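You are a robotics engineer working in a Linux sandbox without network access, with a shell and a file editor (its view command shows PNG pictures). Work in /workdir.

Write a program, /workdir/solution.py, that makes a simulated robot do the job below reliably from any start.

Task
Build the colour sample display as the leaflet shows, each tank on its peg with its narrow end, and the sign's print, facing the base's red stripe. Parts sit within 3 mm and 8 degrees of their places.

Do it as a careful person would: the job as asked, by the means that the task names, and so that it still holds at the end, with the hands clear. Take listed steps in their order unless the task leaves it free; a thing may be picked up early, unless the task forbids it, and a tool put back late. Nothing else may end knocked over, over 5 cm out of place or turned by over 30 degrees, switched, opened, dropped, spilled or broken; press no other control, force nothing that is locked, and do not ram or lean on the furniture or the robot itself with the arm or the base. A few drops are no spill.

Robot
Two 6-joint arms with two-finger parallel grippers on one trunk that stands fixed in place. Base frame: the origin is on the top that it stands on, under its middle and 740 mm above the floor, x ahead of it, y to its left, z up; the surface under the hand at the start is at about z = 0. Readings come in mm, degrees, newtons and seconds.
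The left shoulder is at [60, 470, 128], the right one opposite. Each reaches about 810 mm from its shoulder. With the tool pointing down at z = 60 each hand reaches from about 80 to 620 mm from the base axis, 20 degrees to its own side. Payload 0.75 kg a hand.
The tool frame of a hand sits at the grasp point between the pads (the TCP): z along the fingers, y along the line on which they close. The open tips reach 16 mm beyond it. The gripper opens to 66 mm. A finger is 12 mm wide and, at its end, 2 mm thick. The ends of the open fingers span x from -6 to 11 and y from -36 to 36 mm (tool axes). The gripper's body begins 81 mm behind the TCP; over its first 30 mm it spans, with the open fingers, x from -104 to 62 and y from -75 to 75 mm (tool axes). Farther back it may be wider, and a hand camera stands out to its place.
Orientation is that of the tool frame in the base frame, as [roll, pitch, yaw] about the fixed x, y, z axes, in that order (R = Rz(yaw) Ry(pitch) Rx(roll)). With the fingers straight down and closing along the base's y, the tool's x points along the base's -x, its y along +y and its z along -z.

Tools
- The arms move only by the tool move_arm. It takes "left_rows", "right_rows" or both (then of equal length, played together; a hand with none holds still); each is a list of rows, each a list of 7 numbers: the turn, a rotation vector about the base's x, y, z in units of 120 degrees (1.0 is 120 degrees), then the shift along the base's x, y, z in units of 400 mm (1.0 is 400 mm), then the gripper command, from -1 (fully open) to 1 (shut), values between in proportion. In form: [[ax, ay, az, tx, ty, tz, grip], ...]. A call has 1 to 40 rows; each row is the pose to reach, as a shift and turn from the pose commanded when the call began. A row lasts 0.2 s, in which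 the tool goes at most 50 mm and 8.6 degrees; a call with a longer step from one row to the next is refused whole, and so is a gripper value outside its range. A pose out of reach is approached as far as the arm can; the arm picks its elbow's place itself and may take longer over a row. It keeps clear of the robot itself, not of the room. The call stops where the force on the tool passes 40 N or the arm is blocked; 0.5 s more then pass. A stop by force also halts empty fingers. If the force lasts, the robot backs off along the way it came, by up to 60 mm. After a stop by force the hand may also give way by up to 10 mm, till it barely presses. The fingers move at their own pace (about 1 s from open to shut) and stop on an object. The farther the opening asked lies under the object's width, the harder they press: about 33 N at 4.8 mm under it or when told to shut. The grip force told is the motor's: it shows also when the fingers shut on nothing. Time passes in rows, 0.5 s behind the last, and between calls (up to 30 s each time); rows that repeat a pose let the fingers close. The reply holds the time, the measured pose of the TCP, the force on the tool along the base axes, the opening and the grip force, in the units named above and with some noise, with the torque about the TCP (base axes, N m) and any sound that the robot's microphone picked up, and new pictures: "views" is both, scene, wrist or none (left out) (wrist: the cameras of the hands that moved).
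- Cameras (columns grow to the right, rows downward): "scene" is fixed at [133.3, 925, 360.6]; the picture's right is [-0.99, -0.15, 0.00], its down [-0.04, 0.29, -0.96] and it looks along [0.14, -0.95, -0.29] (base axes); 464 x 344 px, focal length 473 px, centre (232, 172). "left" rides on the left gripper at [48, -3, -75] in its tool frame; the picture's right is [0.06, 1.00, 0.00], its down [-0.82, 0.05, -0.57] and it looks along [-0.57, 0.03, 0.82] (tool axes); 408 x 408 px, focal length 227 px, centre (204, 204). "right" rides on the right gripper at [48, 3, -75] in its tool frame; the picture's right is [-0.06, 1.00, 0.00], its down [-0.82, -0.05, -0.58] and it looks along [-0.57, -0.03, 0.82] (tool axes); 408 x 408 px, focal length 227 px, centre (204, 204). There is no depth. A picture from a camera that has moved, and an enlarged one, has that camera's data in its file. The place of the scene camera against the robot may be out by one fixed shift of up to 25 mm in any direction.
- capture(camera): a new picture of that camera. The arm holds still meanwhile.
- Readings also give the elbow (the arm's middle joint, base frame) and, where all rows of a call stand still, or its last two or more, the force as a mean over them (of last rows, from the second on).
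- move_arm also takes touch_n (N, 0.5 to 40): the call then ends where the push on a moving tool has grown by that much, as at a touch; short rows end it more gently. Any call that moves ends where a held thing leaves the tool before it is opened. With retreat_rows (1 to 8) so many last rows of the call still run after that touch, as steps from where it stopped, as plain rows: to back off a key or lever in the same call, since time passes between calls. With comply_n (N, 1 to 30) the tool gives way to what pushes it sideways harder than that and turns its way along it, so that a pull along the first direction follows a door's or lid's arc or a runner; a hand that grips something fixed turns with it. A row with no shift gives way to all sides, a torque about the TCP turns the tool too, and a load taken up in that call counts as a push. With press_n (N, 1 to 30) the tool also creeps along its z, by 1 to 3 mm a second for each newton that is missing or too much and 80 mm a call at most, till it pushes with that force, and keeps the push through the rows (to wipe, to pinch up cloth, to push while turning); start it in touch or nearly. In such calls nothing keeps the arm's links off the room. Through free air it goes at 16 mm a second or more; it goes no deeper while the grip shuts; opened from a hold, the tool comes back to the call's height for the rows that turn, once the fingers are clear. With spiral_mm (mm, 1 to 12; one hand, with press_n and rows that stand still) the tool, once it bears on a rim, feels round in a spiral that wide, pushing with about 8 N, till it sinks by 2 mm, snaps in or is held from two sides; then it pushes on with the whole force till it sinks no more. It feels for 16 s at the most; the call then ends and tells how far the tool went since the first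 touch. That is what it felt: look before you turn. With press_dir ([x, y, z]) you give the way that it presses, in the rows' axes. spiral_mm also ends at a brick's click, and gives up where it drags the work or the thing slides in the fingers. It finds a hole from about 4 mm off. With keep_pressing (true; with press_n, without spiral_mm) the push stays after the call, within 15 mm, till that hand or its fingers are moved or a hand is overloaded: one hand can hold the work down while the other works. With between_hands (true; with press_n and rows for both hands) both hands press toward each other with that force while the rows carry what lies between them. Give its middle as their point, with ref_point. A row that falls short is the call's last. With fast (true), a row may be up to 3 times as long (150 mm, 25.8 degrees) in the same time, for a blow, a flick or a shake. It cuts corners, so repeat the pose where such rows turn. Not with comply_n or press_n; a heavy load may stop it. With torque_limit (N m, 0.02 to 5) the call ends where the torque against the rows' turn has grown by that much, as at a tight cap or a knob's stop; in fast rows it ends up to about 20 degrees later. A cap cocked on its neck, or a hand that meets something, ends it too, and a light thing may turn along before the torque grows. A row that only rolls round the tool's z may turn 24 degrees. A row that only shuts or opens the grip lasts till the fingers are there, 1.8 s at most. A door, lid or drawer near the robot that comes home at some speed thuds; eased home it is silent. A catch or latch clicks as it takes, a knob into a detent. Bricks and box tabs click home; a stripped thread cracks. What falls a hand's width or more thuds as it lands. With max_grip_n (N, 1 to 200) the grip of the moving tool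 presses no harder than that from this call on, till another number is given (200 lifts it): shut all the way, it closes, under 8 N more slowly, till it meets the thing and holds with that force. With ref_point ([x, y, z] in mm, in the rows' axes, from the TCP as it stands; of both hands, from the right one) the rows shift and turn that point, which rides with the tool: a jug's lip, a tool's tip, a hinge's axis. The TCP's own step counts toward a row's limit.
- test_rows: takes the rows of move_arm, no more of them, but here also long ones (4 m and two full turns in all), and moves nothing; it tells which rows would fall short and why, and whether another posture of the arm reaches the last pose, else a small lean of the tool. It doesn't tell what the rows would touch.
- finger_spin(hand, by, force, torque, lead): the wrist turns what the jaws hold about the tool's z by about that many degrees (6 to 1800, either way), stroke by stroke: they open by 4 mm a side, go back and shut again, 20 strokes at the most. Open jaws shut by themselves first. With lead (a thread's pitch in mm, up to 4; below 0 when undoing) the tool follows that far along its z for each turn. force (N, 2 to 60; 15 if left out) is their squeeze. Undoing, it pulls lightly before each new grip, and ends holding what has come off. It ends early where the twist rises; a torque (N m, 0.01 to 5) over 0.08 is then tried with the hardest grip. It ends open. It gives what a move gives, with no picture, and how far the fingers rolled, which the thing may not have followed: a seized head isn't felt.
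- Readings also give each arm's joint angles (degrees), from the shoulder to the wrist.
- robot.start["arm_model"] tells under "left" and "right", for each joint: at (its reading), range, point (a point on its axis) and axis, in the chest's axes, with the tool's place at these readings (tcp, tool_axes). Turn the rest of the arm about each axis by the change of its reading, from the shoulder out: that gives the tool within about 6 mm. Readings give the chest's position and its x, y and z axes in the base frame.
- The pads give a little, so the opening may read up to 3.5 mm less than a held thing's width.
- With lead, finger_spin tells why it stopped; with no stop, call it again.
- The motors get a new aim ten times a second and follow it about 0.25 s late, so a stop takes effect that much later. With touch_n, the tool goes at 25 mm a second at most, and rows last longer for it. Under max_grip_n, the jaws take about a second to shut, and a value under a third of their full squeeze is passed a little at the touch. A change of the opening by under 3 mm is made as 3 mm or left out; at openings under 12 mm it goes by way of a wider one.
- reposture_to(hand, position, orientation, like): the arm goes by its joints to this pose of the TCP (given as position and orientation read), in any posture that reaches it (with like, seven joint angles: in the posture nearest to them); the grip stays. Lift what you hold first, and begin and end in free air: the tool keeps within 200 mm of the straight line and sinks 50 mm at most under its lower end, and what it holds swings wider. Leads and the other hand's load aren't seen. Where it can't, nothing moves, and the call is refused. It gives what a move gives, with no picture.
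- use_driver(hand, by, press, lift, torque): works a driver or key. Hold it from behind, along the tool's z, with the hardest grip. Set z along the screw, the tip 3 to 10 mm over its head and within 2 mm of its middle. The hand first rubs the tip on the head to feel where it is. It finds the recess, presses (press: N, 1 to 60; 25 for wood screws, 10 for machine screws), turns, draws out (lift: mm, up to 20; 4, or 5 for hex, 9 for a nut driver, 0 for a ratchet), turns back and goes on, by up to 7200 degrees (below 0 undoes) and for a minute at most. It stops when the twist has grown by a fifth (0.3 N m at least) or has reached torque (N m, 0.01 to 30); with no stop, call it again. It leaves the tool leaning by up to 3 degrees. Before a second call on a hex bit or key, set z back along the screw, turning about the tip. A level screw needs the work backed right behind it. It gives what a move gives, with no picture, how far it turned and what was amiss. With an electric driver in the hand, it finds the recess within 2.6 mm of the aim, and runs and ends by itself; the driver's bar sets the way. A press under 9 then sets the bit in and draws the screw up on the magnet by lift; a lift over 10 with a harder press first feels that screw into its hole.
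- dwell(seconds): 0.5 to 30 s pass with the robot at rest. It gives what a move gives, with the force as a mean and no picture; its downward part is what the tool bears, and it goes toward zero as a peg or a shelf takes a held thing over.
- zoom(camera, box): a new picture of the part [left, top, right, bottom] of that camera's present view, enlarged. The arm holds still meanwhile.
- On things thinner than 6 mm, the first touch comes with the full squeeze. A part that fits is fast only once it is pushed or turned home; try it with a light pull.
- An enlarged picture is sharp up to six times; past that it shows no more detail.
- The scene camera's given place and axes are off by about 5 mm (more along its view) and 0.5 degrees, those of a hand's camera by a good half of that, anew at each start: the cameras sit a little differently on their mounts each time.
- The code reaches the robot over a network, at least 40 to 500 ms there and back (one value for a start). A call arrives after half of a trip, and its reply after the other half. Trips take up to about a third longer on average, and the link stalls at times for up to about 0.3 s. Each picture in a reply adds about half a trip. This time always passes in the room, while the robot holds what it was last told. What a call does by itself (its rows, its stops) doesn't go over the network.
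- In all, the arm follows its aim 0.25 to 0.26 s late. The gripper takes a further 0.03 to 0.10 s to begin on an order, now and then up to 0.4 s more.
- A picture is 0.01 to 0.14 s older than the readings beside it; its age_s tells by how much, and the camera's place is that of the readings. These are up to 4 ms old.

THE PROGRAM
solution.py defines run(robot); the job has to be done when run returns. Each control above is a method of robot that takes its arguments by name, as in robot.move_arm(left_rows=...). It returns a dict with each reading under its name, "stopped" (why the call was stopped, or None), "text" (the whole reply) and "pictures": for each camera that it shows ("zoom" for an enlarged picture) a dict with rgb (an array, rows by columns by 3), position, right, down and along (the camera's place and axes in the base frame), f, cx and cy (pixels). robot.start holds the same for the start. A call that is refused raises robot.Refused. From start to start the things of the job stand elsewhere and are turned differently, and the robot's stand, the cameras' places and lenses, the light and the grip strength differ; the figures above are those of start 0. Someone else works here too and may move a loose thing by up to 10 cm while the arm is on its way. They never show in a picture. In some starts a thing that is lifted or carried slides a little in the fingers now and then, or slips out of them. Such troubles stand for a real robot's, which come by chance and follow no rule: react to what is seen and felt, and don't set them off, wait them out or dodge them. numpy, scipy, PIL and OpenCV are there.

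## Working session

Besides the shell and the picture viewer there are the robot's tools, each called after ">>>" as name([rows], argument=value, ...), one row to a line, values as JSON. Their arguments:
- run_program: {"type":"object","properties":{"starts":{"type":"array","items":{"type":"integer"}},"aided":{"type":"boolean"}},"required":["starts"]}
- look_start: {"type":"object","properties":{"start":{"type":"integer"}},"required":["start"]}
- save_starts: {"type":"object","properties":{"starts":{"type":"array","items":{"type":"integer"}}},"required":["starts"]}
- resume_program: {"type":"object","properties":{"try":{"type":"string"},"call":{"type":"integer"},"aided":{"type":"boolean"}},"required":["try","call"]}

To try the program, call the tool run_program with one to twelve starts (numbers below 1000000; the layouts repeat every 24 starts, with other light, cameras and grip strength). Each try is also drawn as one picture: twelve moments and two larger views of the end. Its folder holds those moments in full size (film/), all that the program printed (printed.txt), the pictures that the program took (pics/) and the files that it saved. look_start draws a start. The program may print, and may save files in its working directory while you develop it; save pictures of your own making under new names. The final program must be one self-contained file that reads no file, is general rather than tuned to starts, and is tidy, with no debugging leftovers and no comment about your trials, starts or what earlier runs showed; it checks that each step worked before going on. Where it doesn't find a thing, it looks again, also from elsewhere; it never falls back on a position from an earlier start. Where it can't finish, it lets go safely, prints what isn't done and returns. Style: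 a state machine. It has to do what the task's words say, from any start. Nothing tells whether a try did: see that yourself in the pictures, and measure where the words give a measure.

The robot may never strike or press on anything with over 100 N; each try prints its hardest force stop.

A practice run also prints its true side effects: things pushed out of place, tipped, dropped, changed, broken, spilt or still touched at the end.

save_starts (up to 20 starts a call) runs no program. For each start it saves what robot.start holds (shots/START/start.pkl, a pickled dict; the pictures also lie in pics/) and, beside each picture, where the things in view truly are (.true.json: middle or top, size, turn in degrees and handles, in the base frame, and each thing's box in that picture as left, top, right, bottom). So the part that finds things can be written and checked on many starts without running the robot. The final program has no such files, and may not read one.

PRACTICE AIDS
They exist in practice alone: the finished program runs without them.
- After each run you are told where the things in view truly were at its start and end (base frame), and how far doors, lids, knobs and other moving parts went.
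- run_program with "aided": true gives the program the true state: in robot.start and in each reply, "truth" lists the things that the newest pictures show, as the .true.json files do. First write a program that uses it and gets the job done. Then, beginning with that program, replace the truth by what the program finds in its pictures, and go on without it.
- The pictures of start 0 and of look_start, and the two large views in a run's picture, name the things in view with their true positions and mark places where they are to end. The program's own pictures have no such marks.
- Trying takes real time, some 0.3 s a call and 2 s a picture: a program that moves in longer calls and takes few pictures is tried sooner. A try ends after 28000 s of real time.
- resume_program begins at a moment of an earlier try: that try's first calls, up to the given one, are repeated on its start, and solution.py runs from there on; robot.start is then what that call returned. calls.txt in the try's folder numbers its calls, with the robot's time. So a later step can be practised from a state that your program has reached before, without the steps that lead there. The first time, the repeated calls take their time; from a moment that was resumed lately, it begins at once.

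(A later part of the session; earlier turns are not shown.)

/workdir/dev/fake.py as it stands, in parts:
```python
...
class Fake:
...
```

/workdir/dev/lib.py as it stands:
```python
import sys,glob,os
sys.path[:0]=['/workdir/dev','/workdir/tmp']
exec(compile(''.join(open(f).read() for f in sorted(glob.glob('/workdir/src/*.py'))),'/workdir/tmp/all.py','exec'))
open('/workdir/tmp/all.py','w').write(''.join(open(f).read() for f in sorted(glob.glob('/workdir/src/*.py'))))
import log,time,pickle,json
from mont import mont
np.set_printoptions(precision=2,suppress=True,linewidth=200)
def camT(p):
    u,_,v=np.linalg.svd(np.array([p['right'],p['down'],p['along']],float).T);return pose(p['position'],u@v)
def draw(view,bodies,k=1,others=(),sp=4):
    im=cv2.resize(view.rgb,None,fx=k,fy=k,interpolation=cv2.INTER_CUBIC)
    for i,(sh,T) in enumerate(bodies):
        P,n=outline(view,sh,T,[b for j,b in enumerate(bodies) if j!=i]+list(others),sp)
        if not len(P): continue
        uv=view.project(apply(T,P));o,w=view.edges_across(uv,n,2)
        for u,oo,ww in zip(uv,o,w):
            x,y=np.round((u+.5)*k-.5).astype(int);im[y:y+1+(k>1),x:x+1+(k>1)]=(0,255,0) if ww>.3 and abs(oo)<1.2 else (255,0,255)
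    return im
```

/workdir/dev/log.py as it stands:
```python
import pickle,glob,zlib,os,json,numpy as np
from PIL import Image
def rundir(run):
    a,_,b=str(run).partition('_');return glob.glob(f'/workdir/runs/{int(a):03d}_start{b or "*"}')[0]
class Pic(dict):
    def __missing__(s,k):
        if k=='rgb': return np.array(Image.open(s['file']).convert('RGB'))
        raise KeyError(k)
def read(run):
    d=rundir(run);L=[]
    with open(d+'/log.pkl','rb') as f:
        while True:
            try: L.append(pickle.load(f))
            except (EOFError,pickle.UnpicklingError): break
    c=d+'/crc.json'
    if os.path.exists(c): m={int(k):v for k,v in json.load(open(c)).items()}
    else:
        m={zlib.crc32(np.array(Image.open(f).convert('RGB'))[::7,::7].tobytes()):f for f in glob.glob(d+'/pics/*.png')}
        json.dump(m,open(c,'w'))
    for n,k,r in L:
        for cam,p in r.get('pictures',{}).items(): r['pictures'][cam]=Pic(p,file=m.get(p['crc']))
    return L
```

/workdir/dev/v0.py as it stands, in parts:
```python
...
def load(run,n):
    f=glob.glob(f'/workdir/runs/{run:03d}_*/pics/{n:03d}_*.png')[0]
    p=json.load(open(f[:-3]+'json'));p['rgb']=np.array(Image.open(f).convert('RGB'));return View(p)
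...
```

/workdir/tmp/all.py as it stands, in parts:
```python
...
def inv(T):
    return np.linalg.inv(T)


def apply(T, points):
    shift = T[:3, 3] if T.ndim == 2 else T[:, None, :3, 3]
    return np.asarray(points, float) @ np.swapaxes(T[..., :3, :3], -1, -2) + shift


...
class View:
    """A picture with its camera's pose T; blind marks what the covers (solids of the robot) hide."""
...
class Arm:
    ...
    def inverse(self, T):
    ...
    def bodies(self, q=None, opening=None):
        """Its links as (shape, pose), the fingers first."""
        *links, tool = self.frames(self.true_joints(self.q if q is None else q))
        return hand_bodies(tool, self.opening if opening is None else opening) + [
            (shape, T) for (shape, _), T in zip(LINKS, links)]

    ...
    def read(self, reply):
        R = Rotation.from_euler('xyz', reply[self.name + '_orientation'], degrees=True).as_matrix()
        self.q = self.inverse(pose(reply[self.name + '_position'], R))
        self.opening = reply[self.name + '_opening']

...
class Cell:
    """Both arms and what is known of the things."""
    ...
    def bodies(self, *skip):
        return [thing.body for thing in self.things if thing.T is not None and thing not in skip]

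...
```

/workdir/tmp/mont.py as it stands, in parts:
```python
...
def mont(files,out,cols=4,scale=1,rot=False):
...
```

>>> run_program(starts=[0,1,2,3,4,5,6,7,8,9,10,11], aided=true)

```text
start 0: the program ran to its end; ended at 45 s after 23 calls; force stops 0; side effects: none; picture: runs/011_start0/film.png
truly, at the start (base frame, mm): black display base middle [227.0, 12.0, 10.0], turned -170.0 degrees; stepped side panel middle [333.0, 395.0, 64.0], turned -98.0 degrees; stepped side panel middle [339.0, 440.0, 64.0], turned -98.0 degrees; pegged shelf middle [261.0, 238.0, 20.0], turned 4.0 degrees; pegged shelf middle [279.0, -164.0, 23.0], turned 9.0 degrees; red sample tank middle [427.0, -39.0, 13.0], turned -91.0 degrees; orange sample tank middle [364.0, -290.0, 13.0], turned 129.0 degrees; yellow sample tank middle [571.0, -222.0, 13.0], turned -38.0 degrees; green sample tank middle [208.0, -266.0, 13.0], turned -85.0 degrees; blue sample tank middle [123.0, -280.0, 13.0], turned 34.0 degrees; purple sample tank middle [284.0, -338.0, 13.0], turned -86.0 degrees; black sample tank middle [418.0, -428.0, 13.0], turned 107.0 degrees; white sample tank middle [457.0, -351.0, 13.0], turned -11.0 degrees; teal header sign middle [317.0, 352.0, 40.0], turned -8.0 degrees; shelf rest middle [279.0, -164.0, 8.0], turned 9.0 degrees; shelf rest middle [377.0, 231.0, 8.0], turned -19.0 degrees
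truly, at the end (base frame, mm): black display base middle [227.0, 12.0, 10.0], turned -170.0 degrees; stepped side panel middle [333.0, 395.0, 64.0], turned -98.0 degrees; stepped side panel middle [339.0, 440.0, 64.0], turned -98.0 degrees; pegged shelf middle [261.0, 238.0, 20.0], turned 4.0 degrees; pegged shelf middle [279.0, -164.0, 23.0], turned 9.0 degrees; red sample tank middle [427.0, -39.0, 13.0], turned -91.0 degrees; orange sample tank middle [364.0, -290.0, 13.0], turned 129.0 degrees; yellow sample tank middle [571.0, -222.0, 13.0], turned -38.0 degrees; green sample tank middle [208.0, -266.0, 13.0], turned -85.0 degrees; blue sample tank middle [123.0, -280.0, 13.0], turned 34.0 degrees; purple sample tank middle [284.0, -338.0, 13.0], turned -86.0 degrees; black sample tank middle [418.0, -428.0, 13.0], turned 107.0 degrees; white sample tank middle [457.0, -351.0, 13.0], turned -11.0 degrees; teal header sign middle [317.0, 352.0, 40.0], turned -8.0 degrees; teal vinyl stripe middle [352.0, 536.0, 70.0], turned -180.0 degrees; short black film piece middle [330.0, 612.0, 70.0], turned -180.0 degrees

start 1: the program ran to its end; ended at 41 s after 23 calls; force stops 0; side effects: none; picture: runs/011_start1/film.png
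truly, at the start (base frame, mm): black display base middle [311.0, 57.0, 10.0], turned -82.0 degrees; stepped side panel middle [299.0, 362.0, 64.0], turned -85.0 degrees; stepped side panel middle [296.0, 407.0, 64.0], turned -85.0 degrees; pegged shelf middle [504.0, 121.0, 15.0], turned -92.0 degrees; pegged shelf middle [400.0, -178.0, 23.0], turned 1.0 degrees; orange sample tank middle [210.0, -284.0, 13.0], turned -86.0 degrees; yellow sample tank middle [436.0, -480.0, 13.0], turned -110.0 degrees; blue sample tank middle [395.0, -307.0, 13.0], turned 97.0 degrees; black sample tank middle [356.0, -395.0, 13.0], turned 10.0 degrees; white sample tank middle [492.0, -269.0, 13.0], turned -101.0 degrees; teal header sign middle [294.0, 317.0, 40.0], turned 5.0 degrees; shelf rest middle [400.0, -178.0, 8.0], turned 1.0 degrees; shelf rest middle [395.0, 248.0, 8.0], turned 3.0 degrees; sample display leaflet middle [655.0, -35.0, 133.0], turned -88.0 degrees; slotted rack middle [290.0, 361.0, 9.0], turned -85.0 degrees
truly, at the end (base frame, mm): black display base middle [311.0, 57.0, 10.0], turned -82.0 degrees; stepped side panel middle [299.0, 362.0, 64.0], turned -85.0 degrees; stepped side panel middle [296.0, 407.0, 64.0], turned -85.0 degrees; pegged shelf middle [504.0, 121.0, 15.0], turned -92.0 degrees; pegged shelf middle [400.0, -178.0, 23.0], turned 1.0 degrees; orange sample tank middle [210.0, -284.0, 13.0], turned -86.0 degrees; yellow sample tank middle [436.0, -480.0, 13.0], turned -110.0 degrees; blue sample tank middle [395.0, -307.0, 13.0], turned 97.0 degrees; black sample tank middle [356.0, -395.0, 13.0], turned 10.0 degrees; white sample tank middle [492.0, -269.0, 13.0], turned -101.0 degrees; teal header sign middle [294.0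, 317.0, 40.0], turned 5.0 degrees; teal vinyl stripe middle [402.0, 536.0, 70.0], turned -180.0 degrees; short black film piece middle [380.0, 612.0, 70.0], turned -180.0 degrees; slotted rack middle [290.0, 361.0, 9.0], turned -85.0 degrees; orange felt squeegee middle [280.0, 630.0, 5.0], turned -86.0 degrees; liner block middle [459.0, 620.0, 35.0], turned -90.0 degrees

start 2: the program ran to its end; ended at 41 s after 23 calls; force stops 0; side effects: none; picture: runs/011_start2/film.png
truly, at the start (base frame, mm): black display base middle [326.0, -72.0, 10.0], turned -91.0 degrees; stepped side panel middle [296.0, 325.0, 64.0], turned -88.0 degrees; stepped side panel middle [295.0, 370.0, 64.0], turned -88.0 degrees; pegged shelf middle [197.0, 168.0, 23.0], turned 169.0 degrees; pegged shelf middle [124.0, -271.0, 16.0], turned 2.0 degrees; red sample tank middle [461.0, -432.0, 13.0], turned 77.0 degrees; orange sample tank middle [466.0, -131.0, 13.0], turned -70.0 degrees; yellow sample tank middle [303.0, -398.0, 13.0], turned 50.0 degrees; green sample tank middle [495.0, -568.0, 13.0], turned -91.0 degrees; blue sample tank middle [614.0, -353.0, 13.0], turned -20.0 degrees; purple sample tank middle [472.0, -261.0, 13.0], turned -173.0 degrees; black sample tank middle [561.0, -452.0, 13.0], turned 118.0 degrees; white sample tank middle [486.0, -341.0, 13.0], turned -171.0 degrees; teal header sign middle [289.0, 280.0, 40.0], turned 2.0 degrees; shelf rest middle [265.0, 169.0, 8.0], turned -2.0 degrees; shelf rest middle [305.0, -266.0, 8.0], turned -3.0 degrees
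truly, at the end (base frame, mm): black display base middle [326.0, -72.0, 10.0], turned -91.0 degrees; stepped side panel middle [296.0, 325.0, 64.0], turned -88.0 degrees; stepped side panel middle [295.0, 370.0, 64.0], turned -88.0 degrees; pegged shelf middle [197.0, 168.0, 23.0], turned 169.0 degrees; pegged shelf middle [124.0, -271.0, 16.0], turned 2.0 degrees; red sample tank middle [461.0, -432.0, 13.0], turned 77.0 degrees; orange sample tank middle [466.0, -131.0, 13.0], turned -70.0 degrees; yellow sample tank middle [303.0, -398.0, 13.0], turned 50.0 degrees; green sample tank middle [495.0, -568.0, 13.0], turned -91.0 degrees; blue sample tank middle [614.0, -353.0, 13.0], turned -20.0 degrees; purple sample tank middle [472.0, -261.0, 13.0], turned -173.0 degrees; black sample tank middle [561.0, -452.0, 13.0], turned 118.0 degrees; white sample tank middle [486.0, -341.0, 13.0], turned -171.0 degrees; teal header sign middle [289.0, 280.0, 40.0], turned 2.0 degrees; short black film piece middle [380.0, 512.0, 70.0], turned -180.0 degrees; teal vinyl stripe middle [402.0, 436.0, 70.0], turned -180.0 degrees

start 3: the program ran to its end; ended at 46 s after 23 calls; force stops 0; side effects: none; picture: runs/011_start3/film.png
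truly, at the start (base frame, mm): black display base middle [277.0, -36.0, 10.0], turned 4.0 degrees; stepped side panel middle [325.0, 347.0, 64.0], turned -94.0 degrees; stepped side panel middle [328.0, 391.0, 64.0], turned -94.0 degrees; pegged shelf middle [380.0, 159.0, 23.0], turned -9.0 degrees; pegged shelf middle [330.0, -247.0, 23.0], turned 9.0 degrees; red sample tank middle [403.0, -363.0, 13.0], turned -17.0 degrees; orange sample tank middle [389.0, -471.0, 13.0], turned 126.0 degrees; yellow sample tank middle [597.0, -302.0, 13.0], turned -153.0 degrees; green sample tank middle [235.0, -352.0, 13.0], turned 47.0 degrees; blue sample tank middle [500.0, -387.0, 13.0], turned 151.0 degrees; purple sample tank middle [515.0, -141.0, 13.0], turned -126.0 degrees; black sample tank middle [218.0, -438.0, 13.0], turned 179.0 degrees; white sample tank middle [485.0, -6.0, 13.0], turned -7.0 degrees; teal header sign middle [313.0, 302.0, 40.0], turned -4.0 degrees; shelf rest middle [380.0, 159.0, 8.0], turned -9.0 degrees; shelf rest middle [330.0, -247.0, 8.0], turned 9.0 degrees
truly, at the end (base frame, mm): black display base middle [277.0, -36.0, 10.0], turned 4.0 degrees; stepped side panel middle [325.0, 347.0, 64.0], turned -94.0 degrees; stepped side panel middle [328.0, 391.0, 64.0], turned -94.0 degrees; pegged shelf middle [380.0, 159.0, 23.0], turned -9.0 degrees; pegged shelf middle [330.0, -247.0, 23.0], turned 9.0 degrees; red sample tank middle [403.0, -363.0, 13.0], turned -17.0 degrees; orange sample tank middle [389.0, -471.0, 13.0], turned 126.0 degrees; yellow sample tank middle [597.0, -302.0, 13.0], turned -153.0 degrees; green sample tank middle [235.0, -352.0, 13.0], turned 47.0 degrees; blue sample tank middle [500.0, -387.0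, 13.0], turned 151.0 degrees; purple sample tank middle [515.0, -141.0, 13.0], turned -126.0 degrees; black sample tank middle [218.0, -438.0, 13.0], turned 179.0 degrees; white sample tank middle [485.0, -6.0, 13.0], turned -7.0 degrees; teal header sign middle [313.0, 302.0, 40.0], turned -4.0 degrees; teal vinyl stripe middle [402.0, 486.0, 70.0], turned -180.0 degrees; short black film piece middle [380.0, 562.0, 70.0], turned -180.0 degrees

start 4: the program ran to its end; ended at 43 s after 23 calls; force stops 0; side effects: none; picture: runs/011_start4/film.png
truly, at the start (base frame, mm): black display base middle [298.0, -23.0, 10.0], turned -83.0 degrees; stepped side panel middle [329.0, 344.0, 64.0], turned -87.0 degrees; stepped side panel middle [327.0, 389.0, 64.0], turned -87.0 degrees; pegged shelf middle [413.0, 225.0, 23.0], turned 4.0 degrees; pegged shelf middle [391.0, -226.0, 23.0], turned 2.0 degrees; red sample tank middle [509.0, -420.0, 13.0], turned -90.0 degrees; orange sample tank middle [435.0, -331.0, 13.0], turned -73.0 degrees; yellow sample tank middle [301.0, -492.0, 13.0], turned -167.0 degrees; green sample tank middle [275.0, -311.0, 13.0], turned -57.0 degrees; blue sample tank middle [353.0, -393.0, 13.0], turned -22.0 degrees; purple sample tank middle [565.0, -361.0, 13.0], turned -84.0 degrees; black sample tank middle [197.0, -402.0, 13.0], turned -11.0 degrees; white sample tank middle [468.0, -113.0, 13.0], turned -130.0 degrees; teal header sign middle [322.0, 299.0, 40.0], turned 3.0 degrees; shelf rest middle [367.0, 228.0, 8.0], turned -12.0 degrees; shelf rest middle [391.0, -226.0, 8.0], turned 2.0 degrees
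truly, at the end (base frame, mm): black display base middle [298.0, -23.0, 10.0], turned -83.0 degrees; stepped side panel middle [329.0, 344.0, 64.0], turned -87.0 degrees; stepped side panel middle [327.0, 389.0, 64.0], turned -87.0 degrees; pegged shelf middle [413.0, 225.0, 23.0], turned 4.0 degrees; pegged shelf middle [391.0, -226.0, 23.0], turned 2.0 degrees; red sample tank middle [509.0, -420.0, 13.0], turned -90.0 degrees; orange sample tank middle [435.0, -331.0, 13.0], turned -73.0 degrees; yellow sample tank middle [301.0, -492.0, 13.0], turned -167.0 degrees; green sample tank middle [275.0, -311.0, 13.0], turned -57.0 degrees; blue sample tank middle [353.0, -393.0, 13.0], turned -22.0 degrees; purple sample tank middle [565.0, -361.0, 13.0], turned -84.0 degrees; black sample tank middle [197.0, -402.0, 13.0], turned -11.0 degrees; white sample tank middle [468.0, -113.0, 13.0], turned -130.0 degrees; teal header sign middle [322.0, 299.0, 40.0], turned 3.0 degrees; teal vinyl stripe middle [402.0, 486.0, 70.0], turned -180.0 degrees; short black film piece middle [380.0, 562.0, 70.0], turned -180.0 degrees

start 5: the program ran to its end; ended at 47 s after 23 calls; force stops 0; side effects: none; picture: runs/011_start5/film.png
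truly, at the start (base frame, mm): black display base middle [304.0, 12.0, 10.0], turned 178.0 degrees; stepped side panel middle [461.0, 352.0, 64.0], turned -102.0 degrees; stepped side panel middle [471.0, 396.0, 64.0], turned -102.0 degrees; pegged shelf middle [376.0, 170.0, 23.0], turned 2.0 degrees; pegged shelf middle [248.0, -176.0, 7.0], turned -163.0 degrees; red sample tank middle [499.0, -142.0, 13.0], turned 159.0 degrees; orange sample tank middle [438.0, -378.0, 13.0], turned -66.0 degrees; yellow sample tank middle [582.0, -477.0, 13.0], turned 27.0 degrees; green sample tank middle [529.0, -393.0, 13.0], turned 63.0 degrees; blue sample tank middle [448.0, -285.0, 13.0], turned 85.0 degrees; purple sample tank middle [572.0, -284.0, 13.0], turned -118.0 degrees; black sample tank middle [198.0, -412.0, 13.0], turned 35.0 degrees; white sample tank middle [231.0, -327.0, 13.0], turned -123.0 degrees; teal header sign middle [443.0, 310.0, 40.0], turned -12.0 degrees; shelf rest middle [376.0, -214.0, 8.0], turned -3.0 degrees; shelf rest middle [376.0, 170.0, 8.0], turned 2.0 degrees
truly, at the end (base frame, mm): black display base middle [304.0, 12.0, 10.0], turned 178.0 degrees; stepped side panel middle [461.0, 352.0, 64.0], turned -102.0 degrees; stepped side panel middle [471.0, 396.0, 64.0], turned -102.0 degrees; pegged shelf middle [376.0, 170.0, 23.0], turned 2.0 degrees; pegged shelf middle [248.0, -176.0, 7.0], turned -163.0 degrees; red sample tank middle [499.0, -142.0, 13.0], turned 159.0 degrees; orange sample tank middle [438.0, -378.0, 13.0], turned -66.0 degrees; yellow sample tank middle [582.0, -477.0, 13.0], turned 27.0 degrees; green sample tank middle [529.0, -393.0, 13.0], turned 63.0 degrees; blue sample tank middle [448.0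, -285.0, 13.0], turned 85.0 degrees; purple sample tank middle [572.0, -284.0, 13.0], turned -118.0 degrees; black sample tank middle [198.0, -412.0, 13.0], turned 35.0 degrees; white sample tank middle [231.0, -327.0, 13.0], turned -123.0 degrees; teal header sign middle [443.0, 310.0, 40.0], turned -12.0 degrees; teal vinyl stripe middle [402.0, 486.0, 70.0], turned -180.0 degrees; short black film piece middle [380.0, 562.0, 70.0], turned -180.0 degrees

start 6: the program ran to its end; ended at 41 s after 23 calls; force stops 0; side effects: none; picture: runs/011_start6/film.png
truly, at the start (base frame, mm): black display base middle [271.0, 43.0, 10.0], turned 168.0 degrees; stepped side panel middle [341.0, 355.0, 64.0], turned -74.0 degrees; stepped side panel middle [329.0, 398.0, 64.0], turned -74.0 degrees; pegged shelf middle [377.0, 225.0, 23.0], turned -7.0 degrees; pegged shelf middle [277.0, -129.0, 17.0], turned -179.0 degrees; red sample tank middle [359.0, -441.0, 13.0], turned 4.0 degrees; orange sample tank middle [316.0, -305.0, 13.0], turned -180.0 degrees; yellow sample tank middle [664.0, -272.0, 13.0], turned -105.0 degrees; green sample tank middle [216.0, -264.0, 13.0], turned -149.0 degrees; blue sample tank middle [20.0, -305.0, 13.0], turned 22.0 degrees; purple sample tank middle [483.0, -250.0, 13.0], turned -76.0 degrees; black sample tank middle [363.0, -226.0, 13.0], turned -92.0 degrees; white sample tank middle [427.0, -348.0, 13.0], turned 73.0 degrees; teal header sign middle [345.0, 309.0, 40.0], turned 16.0 degrees; shelf rest middle [356.0, -153.0, 8.0], turned 9.0 degrees; shelf rest middle [364.0, 221.0, 8.0], turned 16.0 degrees
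truly, at the end (base frame, mm): black display base middle [271.0, 43.0, 10.0], turned 168.0 degrees; stepped side panel middle [341.0, 355.0, 64.0], turned -74.0 degrees; stepped side panel middle [329.0, 398.0, 64.0], turned -74.0 degrees; pegged shelf middle [377.0, 225.0, 23.0], turned -7.0 degrees; pegged shelf middle [277.0, -129.0, 17.0], turned -179.0 degrees; red sample tank middle [359.0, -441.0, 13.0], turned 4.0 degrees; orange sample tank middle [316.0, -305.0, 13.0], turned -180.0 degrees; yellow sample tank middle [664.0, -272.0, 13.0], turned -105.0 degrees; green sample tank middle [216.0, -264.0, 13.0], turned -149.0 degrees; blue sample tank middle [20.0, -305.0, 13.0], turned 22.0 degrees; purple sample tank middle [483.0, -250.0, 13.0], turned -76.0 degrees; black sample tank middle [363.0, -226.0, 13.0], turned -92.0 degrees; white sample tank middle [427.0, -348.0, 13.0], turned 73.0 degrees; teal header sign middle [345.0, 309.0, 40.0], turned 16.0 degrees; teal vinyl stripe middle [352.0, 536.0, 70.0], turned -180.0 degrees; slotted rack middle [333.0, 352.0, 9.0], turned -74.0 degrees

start 7: the program ran to its end; ended at 43 s after 23 calls; force stops 0; side effects: none; picture: runs/011_start7/film.png
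truly, at the start (base frame, mm): black display base middle [271.0, 36.0, 10.0], turned -87.0 degrees; stepped side panel middle [442.0, 393.0, 64.0], turned -86.0 degrees; stepped side panel middle [439.0, 437.0, 64.0], turned -86.0 degrees; pegged shelf middle [277.0, 243.0, 23.0], turned 1.0 degrees; pegged shelf middle [192.0, -170.0, 23.0], turned -7.0 degrees; red sample tank middle [376.0, -386.0, 13.0], turned 160.0 degrees; orange sample tank middle [610.0, -207.0, 13.0], turned 12.0 degrees; yellow sample tank middle [514.0, -234.0, 13.0], turned -60.0 degrees; green sample tank middle [140.0, -320.0, 13.0], turned -100.0 degrees; blue sample tank middle [415.0, -8.0, 13.0], turned -97.0 degrees; purple sample tank middle [527.0, -377.0, 13.0], turned 81.0 degrees; black sample tank middle [225.0, -402.0, 13.0], turned 105.0 degrees; white sample tank middle [390.0, -278.0, 13.0], turned -70.0 degrees; teal header sign middle [437.0, 347.0, 40.0], turned 4.0 degrees; shelf rest middle [234.0, -187.0, 8.0], turned -5.0 degrees; shelf rest middle [277.0, 243.0, 8.0], turned 1.0 degrees
truly, at the end (base frame, mm): black display base middle [271.0, 36.0, 10.0], turned -87.0 degrees; stepped side panel middle [442.0, 393.0, 64.0], turned -86.0 degrees; stepped side panel middle [439.0, 437.0, 64.0], turned -86.0 degrees; pegged shelf middle [277.0, 243.0, 23.0], turned 1.0 degrees; pegged shelf middle [192.0, -170.0, 23.0], turned -7.0 degrees; red sample tank middle [376.0, -386.0, 13.0], turned 160.0 degrees; orange sample tank middle [610.0, -207.0, 13.0], turned 12.0 degrees; yellow sample tank middle [514.0, -234.0, 13.0], turned -60.0 degrees; green sample tank middle [140.0, -320.0, 13.0], turned -100.0 degrees; blue sample tank middle [415.0, -8.0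, 13.0], turned -97.0 degrees; purple sample tank middle [527.0, -377.0, 13.0], turned 81.0 degrees; black sample tank middle [225.0, -402.0, 13.0], turned 105.0 degrees; white sample tank middle [390.0, -278.0, 13.0], turned -70.0 degrees; teal header sign middle [437.0, 347.0, 40.0], turned 4.0 degrees; teal vinyl stripe middle [352.0, 536.0, 70.0], turned -180.0 degrees; short black film piece middle [330.0, 612.0, 70.0], turned -180.0 degrees

start 8: the program ran to its end; ended at 43 s after 23 calls; force stops 0; side effects: none; picture: runs/011_start8/film.png
truly, at the start (base frame, mm): black display base middle [256.0, 36.0, 10.0], turned -149.0 degrees; stepped side panel middle [357.0, 396.0, 64.0], turned -83.0 degrees; stepped side panel middle [351.0, 441.0, 64.0], turned -83.0 degrees; pegged shelf middle [310.0, 213.0, 16.0], turned 178.0 degrees; pegged shelf middle [407.0, -174.0, 23.0], turned 2.0 degrees; red sample tank middle [191.0, -364.0, 13.0], turned 151.0 degrees; orange sample tank middle [626.0, -257.0, 13.0], turned -17.0 degrees; yellow sample tank middle [490.0, -27.0, 13.0], turned -32.0 degrees; green sample tank middle [324.0, -277.0, 13.0], turned 138.0 degrees; blue sample tank middle [113.0, -247.0, 13.0], turned 167.0 degrees; purple sample tank middle [400.0, -341.0, 13.0], turned -117.0 degrees; black sample tank middle [196.0, -450.0, 13.0], turned 162.0 degrees; white sample tank middle [448.0, -434.0, 13.0], turned -75.0 degrees; teal header sign middle [353.0, 350.0, 40.0], turned 7.0 degrees; shelf rest middle [407.0, -174.0, 8.0], turned 2.0 degrees; shelf rest middle [310.0, 255.0, 8.0], turned -2.0 degrees
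truly, at the end (base frame, mm): black display base middle [256.0, 36.0, 10.0], turned -149.0 degrees; stepped side panel middle [357.0, 396.0, 64.0], turned -83.0 degrees; stepped side panel middle [351.0, 441.0, 64.0], turned -83.0 degrees; pegged shelf middle [310.0, 213.0, 16.0], turned 178.0 degrees; pegged shelf middle [407.0, -174.0, 23.0], turned 2.0 degrees; red sample tank middle [191.0, -364.0, 13.0], turned 151.0 degrees; orange sample tank middle [626.0, -257.0, 13.0], turned -17.0 degrees; yellow sample tank middle [490.0, -27.0, 13.0], turned -32.0 degrees; green sample tank middle [324.0, -277.0, 13.0], turned 138.0 degrees; blue sample tank middle [113.0, -247.0, 13.0], turned 167.0 degrees; purple sample tank middle [400.0, -341.0, 13.0], turned -117.0 degrees; black sample tank middle [196.0, -450.0, 13.0], turned 162.0 degrees; white sample tank middle [448.0, -434.0, 13.0], turned -75.0 degrees; teal header sign middle [353.0, 350.0, 40.0], turned 7.0 degrees; teal vinyl stripe middle [402.0, 536.0, 70.0], turned -180.0 degrees; short black film piece middle [380.0, 612.0, 70.0], turned -180.0 degrees

start 9: the program ran to its end; ended at 49 s after 23 calls; force stops 0; side effects: none; picture: runs/011_start9/film.png
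truly, at the start (base frame, mm): black display base middle [273.0, 15.0, 10.0], turned 165.0 degrees; stepped side panel middle [452.0, 401.0, 64.0], turned -98.0 degrees; stepped side panel middle [458.0, 445.0, 64.0], turned -98.0 degrees; pegged shelf middle [429.0, 187.0, 23.0], turned -3.0 degrees; pegged shelf middle [262.0, -172.0, 23.0], turned 4.0 degrees; red sample tank middle [465.0, -376.0, 13.0], turned -110.0 degrees; orange sample tank middle [446.0, -311.0, 13.0], turned -126.0 degrees; yellow sample tank middle [523.0, -264.0, 13.0], turned 153.0 degrees; green sample tank middle [291.0, -423.0, 13.0], turned -10.0 degrees; blue sample tank middle [363.0, -273.0, 13.0], turned -153.0 degrees; purple sample tank middle [618.0, -260.0, 13.0], turned -128.0 degrees; black sample tank middle [96.0, -302.0, 13.0], turned -139.0 degrees; white sample tank middle [486.0, -108.0, 13.0], turned 35.0 degrees; teal header sign middle [436.0, 358.0, 40.0], turned -8.0 degrees; shelf rest middle [385.0, 201.0, 8.0], turned -11.0 degrees; shelf rest middle [352.0, -173.0, 8.0], turned 3.0 degrees
truly, at the end (base frame, mm): black display base middle [273.0, 15.0, 10.0], turned 165.0 degrees; stepped side panel middle [452.0, 401.0, 64.0], turned -98.0 degrees; stepped side panel middle [458.0, 445.0, 64.0], turned -98.0 degrees; pegged shelf middle [429.0, 187.0, 23.0], turned -3.0 degrees; pegged shelf middle [262.0, -172.0, 23.0], turned 4.0 degrees; red sample tank middle [465.0, -376.0, 13.0], turned -110.0 degrees; orange sample tank middle [446.0, -311.0, 13.0], turned -126.0 degrees; yellow sample tank middle [523.0, -264.0, 13.0], turned 153.0 degrees; green sample tank middle [291.0, -423.0, 13.0], turned -10.0 degrees; blue sample tank middle [363.0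, -273.0, 13.0], turned -153.0 degrees; black sample tank middle [96.0, -302.0, 13.0], turned -139.0 degrees; white sample tank middle [486.0, -108.0, 13.0], turned 35.0 degrees; teal header sign middle [436.0, 358.0, 40.0], turned -8.0 degrees; teal vinyl stripe middle [402.0, 536.0, 70.0], turned -180.0 degrees; slotted rack middle [443.0, 402.0, 9.0], turned -98.0 degrees; liner block middle [459.0, 620.0, 35.0], turned -90.0 degrees

start 10: the program ran to its end; ended at 44 s after 23 calls; force stops 0; side effects: none; picture: runs/011_start10/film.png
truly, at the start (base frame, mm): black display base middle [416.0, -7.0, 10.0], turned -77.0 degrees; stepped side panel middle [388.0, 354.0, 64.0], turned -76.0 degrees; stepped side panel middle [377.0, 397.0, 64.0], turned -76.0 degrees; pegged shelf middle [374.0, 206.0, 23.0], turned -4.0 degrees; pegged shelf middle [373.0, -235.0, 23.0], turned 3.0 degrees; red sample tank middle [278.0, -324.0, 13.0], turned 41.0 degrees; orange sample tank middle [466.0, -338.0, 13.0], turned 179.0 degrees; yellow sample tank middle [543.0, -486.0, 13.0], turned -143.0 degrees; green sample tank middle [190.0, -170.0, 13.0], turned -168.0 degrees; blue sample tank middle [411.0, -409.0, 13.0], turned 27.0 degrees; purple sample tank middle [569.0, -298.0, 13.0], turned 97.0 degrees; black sample tank middle [204.0, -420.0, 13.0], turned 163.0 degrees; white sample tank middle [200.0, -65.0, 13.0], turned -70.0 degrees; teal header sign middle [391.0, 308.0, 40.0], turned 14.0 degrees; shelf rest middle [373.0, -235.0, 8.0], turned 3.0 degrees; sample display leaflet middle [659.0, 9.0, 133.0], turned -93.0 degrees
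truly, at the end (base frame, mm): black display base middle [416.0, -7.0, 10.0], turned -77.0 degrees; stepped side panel middle [388.0, 354.0, 64.0], turned -76.0 degrees; stepped side panel middle [377.0, 397.0, 64.0], turned -76.0 degrees; pegged shelf middle [374.0, 206.0, 23.0], turned -4.0 degrees; pegged shelf middle [373.0, -235.0, 23.0], turned 3.0 degrees; orange sample tank middle [466.0, -338.0, 13.0], turned 179.0 degrees; yellow sample tank middle [543.0, -486.0, 13.0], turned -143.0 degrees; green sample tank middle [190.0, -170.0, 13.0], turned -168.0 degrees; blue sample tank middle [411.0, -409.0, 13.0], turned 27.0 degrees; purple sample tank middle [569.0, -298.0, 13.0], turned 97.0 degrees; black sample tank middle [204.0, -420.0, 13.0], turned 163.0 degrees; white sample tank middle [200.0, -65.0, 13.0], turned -70.0 degrees; teal header sign middle [391.0, 308.0, 40.0], turned 14.0 degrees; teal vinyl stripe middle [402.0, 486.0, 70.0], turned -180.0 degrees; short black film piece middle [380.0, 562.0, 70.0], turned -180.0 degrees; orange felt squeegee middle [280.0, 580.0, 5.0], turned -86.0 degrees

start 11: the program ran to its end; ended at 41 s after 23 calls; force stops 0; side effects: none; picture: runs/011_start11/film.png
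truly, at the start (base frame, mm): black display base middle [216.0, -5.0, 10.0], turned 105.0 degrees; stepped side panel middle [471.0, 363.0, 64.0], turned -97.0 degrees; stepped side panel middle [476.0, 407.0, 64.0], turned -97.0 degrees; pegged shelf middle [383.0, 233.0, 23.0], turned -1.0 degrees; pegged shelf middle [430.0, -51.0, 7.0], turned -91.0 degrees; orange sample tank middle [227.0, -279.0, 13.0], turned 139.0 degrees; yellow sample tank middle [491.0, -489.0, 13.0], turned -46.0 degrees; green sample tank middle [350.0, -514.0, 13.0], turned 22.0 degrees; blue sample tank middle [547.0, -251.0, 13.0], turned 88.0 degrees; purple sample tank middle [351.0, -370.0, 13.0], turned -85.0 degrees; black sample tank middle [320.0, -297.0, 13.0], turned 108.0 degrees; white sample tank middle [597.0, -354.0, 13.0], turned -137.0 degrees; teal header sign middle [457.0, 319.0, 40.0], turned -7.0 degrees; shelf rest middle [383.0, 233.0, 8.0], turned -1.0 degrees; shelf rest middle [380.0, -220.0, 8.0], turned 0.0 degrees; sample display leaflet middle [646.0, 17.0, 133.0], turned -89.0 degrees
truly, at the end (base frame, mm): black display base middle [216.0, -5.0, 10.0], turned 105.0 degrees; stepped side panel middle [471.0, 363.0, 64.0], turned -97.0 degrees; stepped side panel middle [476.0, 407.0, 64.0], turned -97.0 degrees; pegged shelf middle [383.0, 233.0, 23.0], turned -1.0 degrees; pegged shelf middle [430.0, -51.0, 7.0], turned -91.0 degrees; red sample tank middle [81.0, -276.0, 13.0], turned 19.0 degrees; orange sample tank middle [227.0, -279.0, 13.0], turned 139.0 degrees; yellow sample tank middle [491.0, -489.0, 13.0], turned -46.0 degrees; green sample tank middle [350.0, -514.0, 13.0], turned 22.0 degrees; blue sample tank middle [547.0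, -251.0, 13.0], turned 88.0 degrees; purple sample tank middle [351.0, -370.0, 13.0], turned -85.0 degrees; black sample tank middle [320.0, -297.0, 13.0], turned 108.0 degrees; white sample tank middle [597.0, -354.0, 13.0], turned -137.0 degrees; teal header sign middle [457.0, 319.0, 40.0], turned -7.0 degrees; teal vinyl stripe middle [402.0, 486.0, 70.0], turned -180.0 degrees; short black film piece middle [380.0, 562.0, 70.0], turned -180.0 degrees
```

```bash
cd /workdir && ls runs/011_start2/pics | head -30 && python3 tmp/mont.py 11_2 1-30 4 0.9
```

```text
000_left.json
000_left.png
000_right.json
000_right.png
000_scene.json
000_scene.png
002_left.json
002_left.png
004_left.json
004_left.png
007_left.json
007_left.png
010_left.json
010_left.png
013_left.json
013_left.png
016_left.json
016_left.png
019_right.json
019_right.png
022_right.json
022_right.png
024_right.json
024_right.png
027_right.json
027_right.png
030_right.json
030_right.png
```

View /workdir/tmp/m.png

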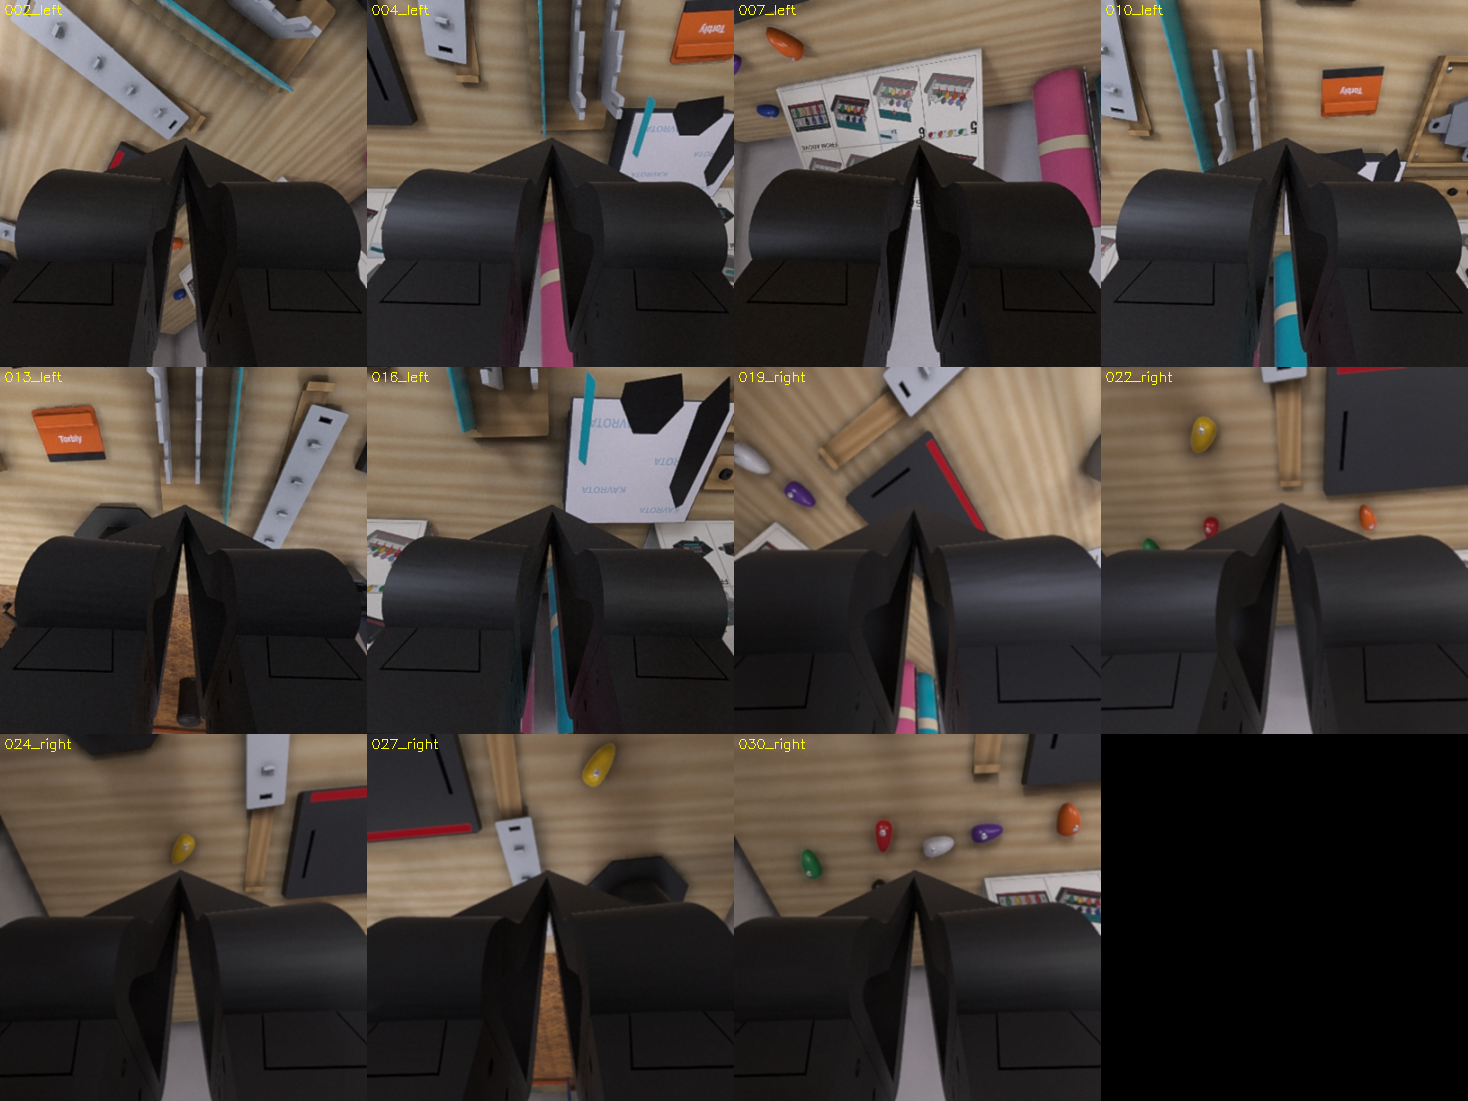

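```bash
cd /workdir && cat > tmp/q.py <<'E'
import sys;sys.path.insert(0,'dev')
from fake import *
L=log.read('11_2');f=Fake(2);c=Cell(f);ims=[]
def ov(p,arm,op):
    T=camT(p);q=arm.inverse(T@inv(arm.nominal_mount));b=arm.bodies(q,op)
    v=View(p,T,[apply(T_,s) for sh,T_ in b[:2]+b[3:] for s in sh.solids])
    im=(255*(v.rgb/255)**.6).astype(np.uint8);e=cv2.Canny(v.blind*255,50,100)>0;im[e]=(0,255,0);return im
caps=[(k['camera'],r['pictures'][k['camera']]) for n,k,r in L if n=='capture']
ims+=[ov(caps[1][1],c.left,0),ov(caps[7][1],c.right,0),ov(f.start['pictures']['left'],c.left,66),ov(f.start['pictures']['right'],c.right,66)]
mont(ims,'tmp/m.png',4,.9)
E
python3 tmp/q.py
```

```text
(no output)
```

View /workdir/tmp/m.png

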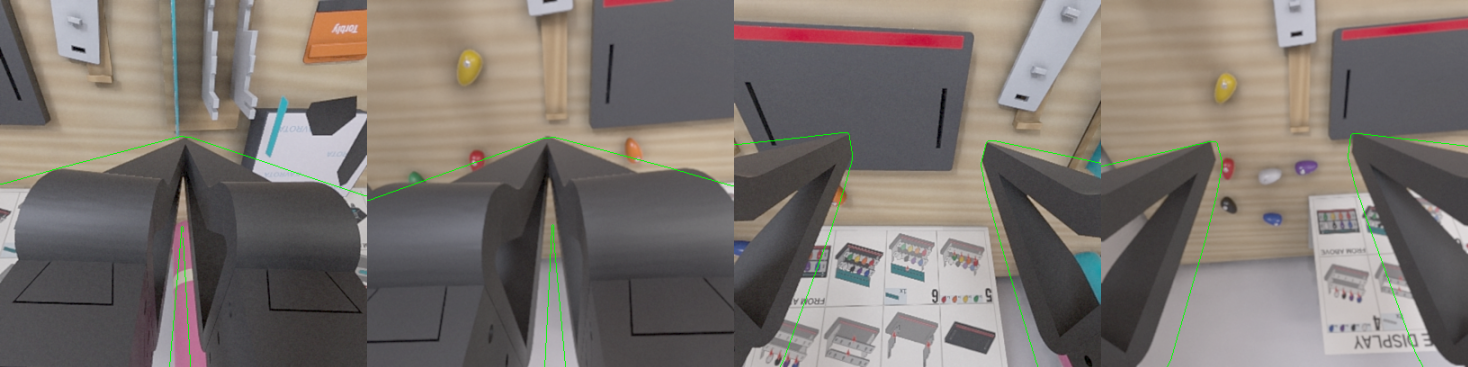

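```bash
cd /workdir && cat > tmp/q.py <<'E'
import sys;sys.path.insert(0,'dev')
from fake import *
import collections
S=collections.defaultdict(list);W=[]
for s in range(40):
    f=Fake(s)
    for cam in('left','right'):
        a=f.arms[cam];p=f.start['pictures'][cam];b=a.bodies()
        v=View(p,camT(p),[apply(T_,x) for sh,T_ in b[:2] for x in sh.solids]);blind=cv2.dilate(v.blind,np.ones((15,15),np.uint8))
        lg=np.log(cv2.GaussianBlur(v.rgb.astype(np.float32),(0,0),1)+8)
        F=np.dstack([lg[...,0]-lg[...,1],lg[...,2]-lg[...,1],lg.mean(2)])
        ok=(blind==0)&(F[...,0]>.05)&(F[...,0]<.4)&(F[...,1]<-.15)&(F[...,1]>-.6)
        w=np.median(F[ok],0);W.append(np.r_[w,np.percentile(F[ok]-w,[2,98],axis=0).T.ravel(),ok.sum()/(blind==0).sum()])
        for t in json.load(open(f'shots/{s}/pics/000_{cam}.true.json'))['things']:
            if 'box' not in t: continue
            l,tp,r,bt=t['box'];n=t['name']
            if min(l,tp)<2 or r>406:
                if 'tank' in n: continue
            cu,cv=(l+r)//2,(tp+bt)//2;h=max(2,int(min(r-l,bt-tp)*.25))
            if blind[cv-h:cv+h,cu-h:cu+h].any() or cv<h or cu<h: continue
            S[n].append(np.median((F[cv-h:cv+h+1,cu-h:cu+h+1]-w).reshape(-1,3),0))
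W=np.array(W);print('wood',W.min(0),'\n    ',np.median(W,0),'\n    ',W.max(0))
for n,x in sorted(S.items()):
    x=np.array(x);print(f'{n:26}',len(x),np.percentile(x,[5,50,95],axis=0).T.round(2).tolist())
E
python3 tmp/q.py
cat > tmp/q2.py <<'E'
import sys;sys.path.insert(0,'dev')
from lib import *
ims=[]
for s in range(24):
    st=pickle.load(open(f'shots/{s}/start.pkl','rb'));ims.append(st['pictures']['right' if s%2 else 'left']['rgb'])
mont(ims,'tmp/m.png',6,.62)
E
python3 tmp/q2.py
```

```text
wood [ 0.1  -0.31  4.37 -0.09  0.02 -0.2   0.02 -1.24  0.13  0.23] 
     [ 0.17 -0.23  4.68 -0.04  0.05 -0.06  0.05 -0.69  0.2   0.43] 
     [ 0.31 -0.17  5.04 -0.03  0.12 -0.04  0.12 -0.29  0.42  0.63]
black display base         62 [[-0.16, -0.14, -0.01], [0.1, 0.29, 0.31], [-0.88, -0.74, -0.54]]
black sample tank          20 [[-0.13, -0.1, -0.07], [0.2, 0.24, 0.27], [-1.19, -1.05, -0.72]]
blue sample tank           24 [[-0.49, -0.42, -0.31], [0.77, 0.89, 0.95], [-0.7, -0.47, -0.25]]
green sample tank          13 [[-1.0, -0.88, -0.72], [-0.23, -0.19, -0.13], [-0.53, -0.42, -0.29]]
long black film piece      1 [[-0.17, -0.17, -0.17], [0.32, 0.32, 0.32], [-0.99, -0.99, -0.99]]
orange sample tank         24 [[0.48, 0.56, 0.6], [-0.54, -0.44, -0.23], [-0.7, -0.35, -0.11]]
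pegged shelf               83 [[-0.17, -0.16, -0.15], [0.24, 0.28, 0.29], [0.1, 0.27, 0.47]]
purple sample tank         26 [[0.19, 0.28, 0.33], [0.82, 0.97, 1.07], [-0.63, -0.41, -0.3]]
red sample tank            18 [[0.89, 1.07, 1.36], [0.28, 0.35, 0.41], [-0.76, -0.6, -0.44]]
sample display leaflet     9 [[-0.13, -0.13, -0.12], [0.19, 0.21, 0.22], [0.37, 0.46, 0.6]]
shelf rest                 41 [[-0.17, -0.05, 0.07], [-0.12, 0.11, 0.29], [-0.56, 0.01, 0.44]]
short black film piece     4 [[-0.17, -0.12, -0.11], [0.27, 0.28, 0.32], [-1.71, -1.26, -1.0]]
slotted rack               4 [[0.0, 0.02, 0.09], [-0.11, -0.07, -0.03], [-0.87, -0.48, -0.13]]
stepped side panel         8 [[-0.29, -0.14, -0.11], [0.19, 0.26, 0.33], [-0.46, -0.14, 0.05]]
teal header sign           8 [[-1.05, -0.58, -0.4], [0.24, 0.27, 0.33], [-1.0, -0.76, -0.3]]
teal vinyl stripe          2 [[-1.77, -1.62, -1.47], [0.35, 0.36, 0.37], [-0.2, -0.13, -0.07]]
white sample tank          21 [[-0.15, -0.14, -0.12], [0.25, 0.26, 0.27], [0.14, 0.35, 0.5]]
yellow sample tank         24 [[0.04, 0.05, 0.07], [-1.29, -1.04, -0.84], [-0.46, -0.18, -0.03]]
```

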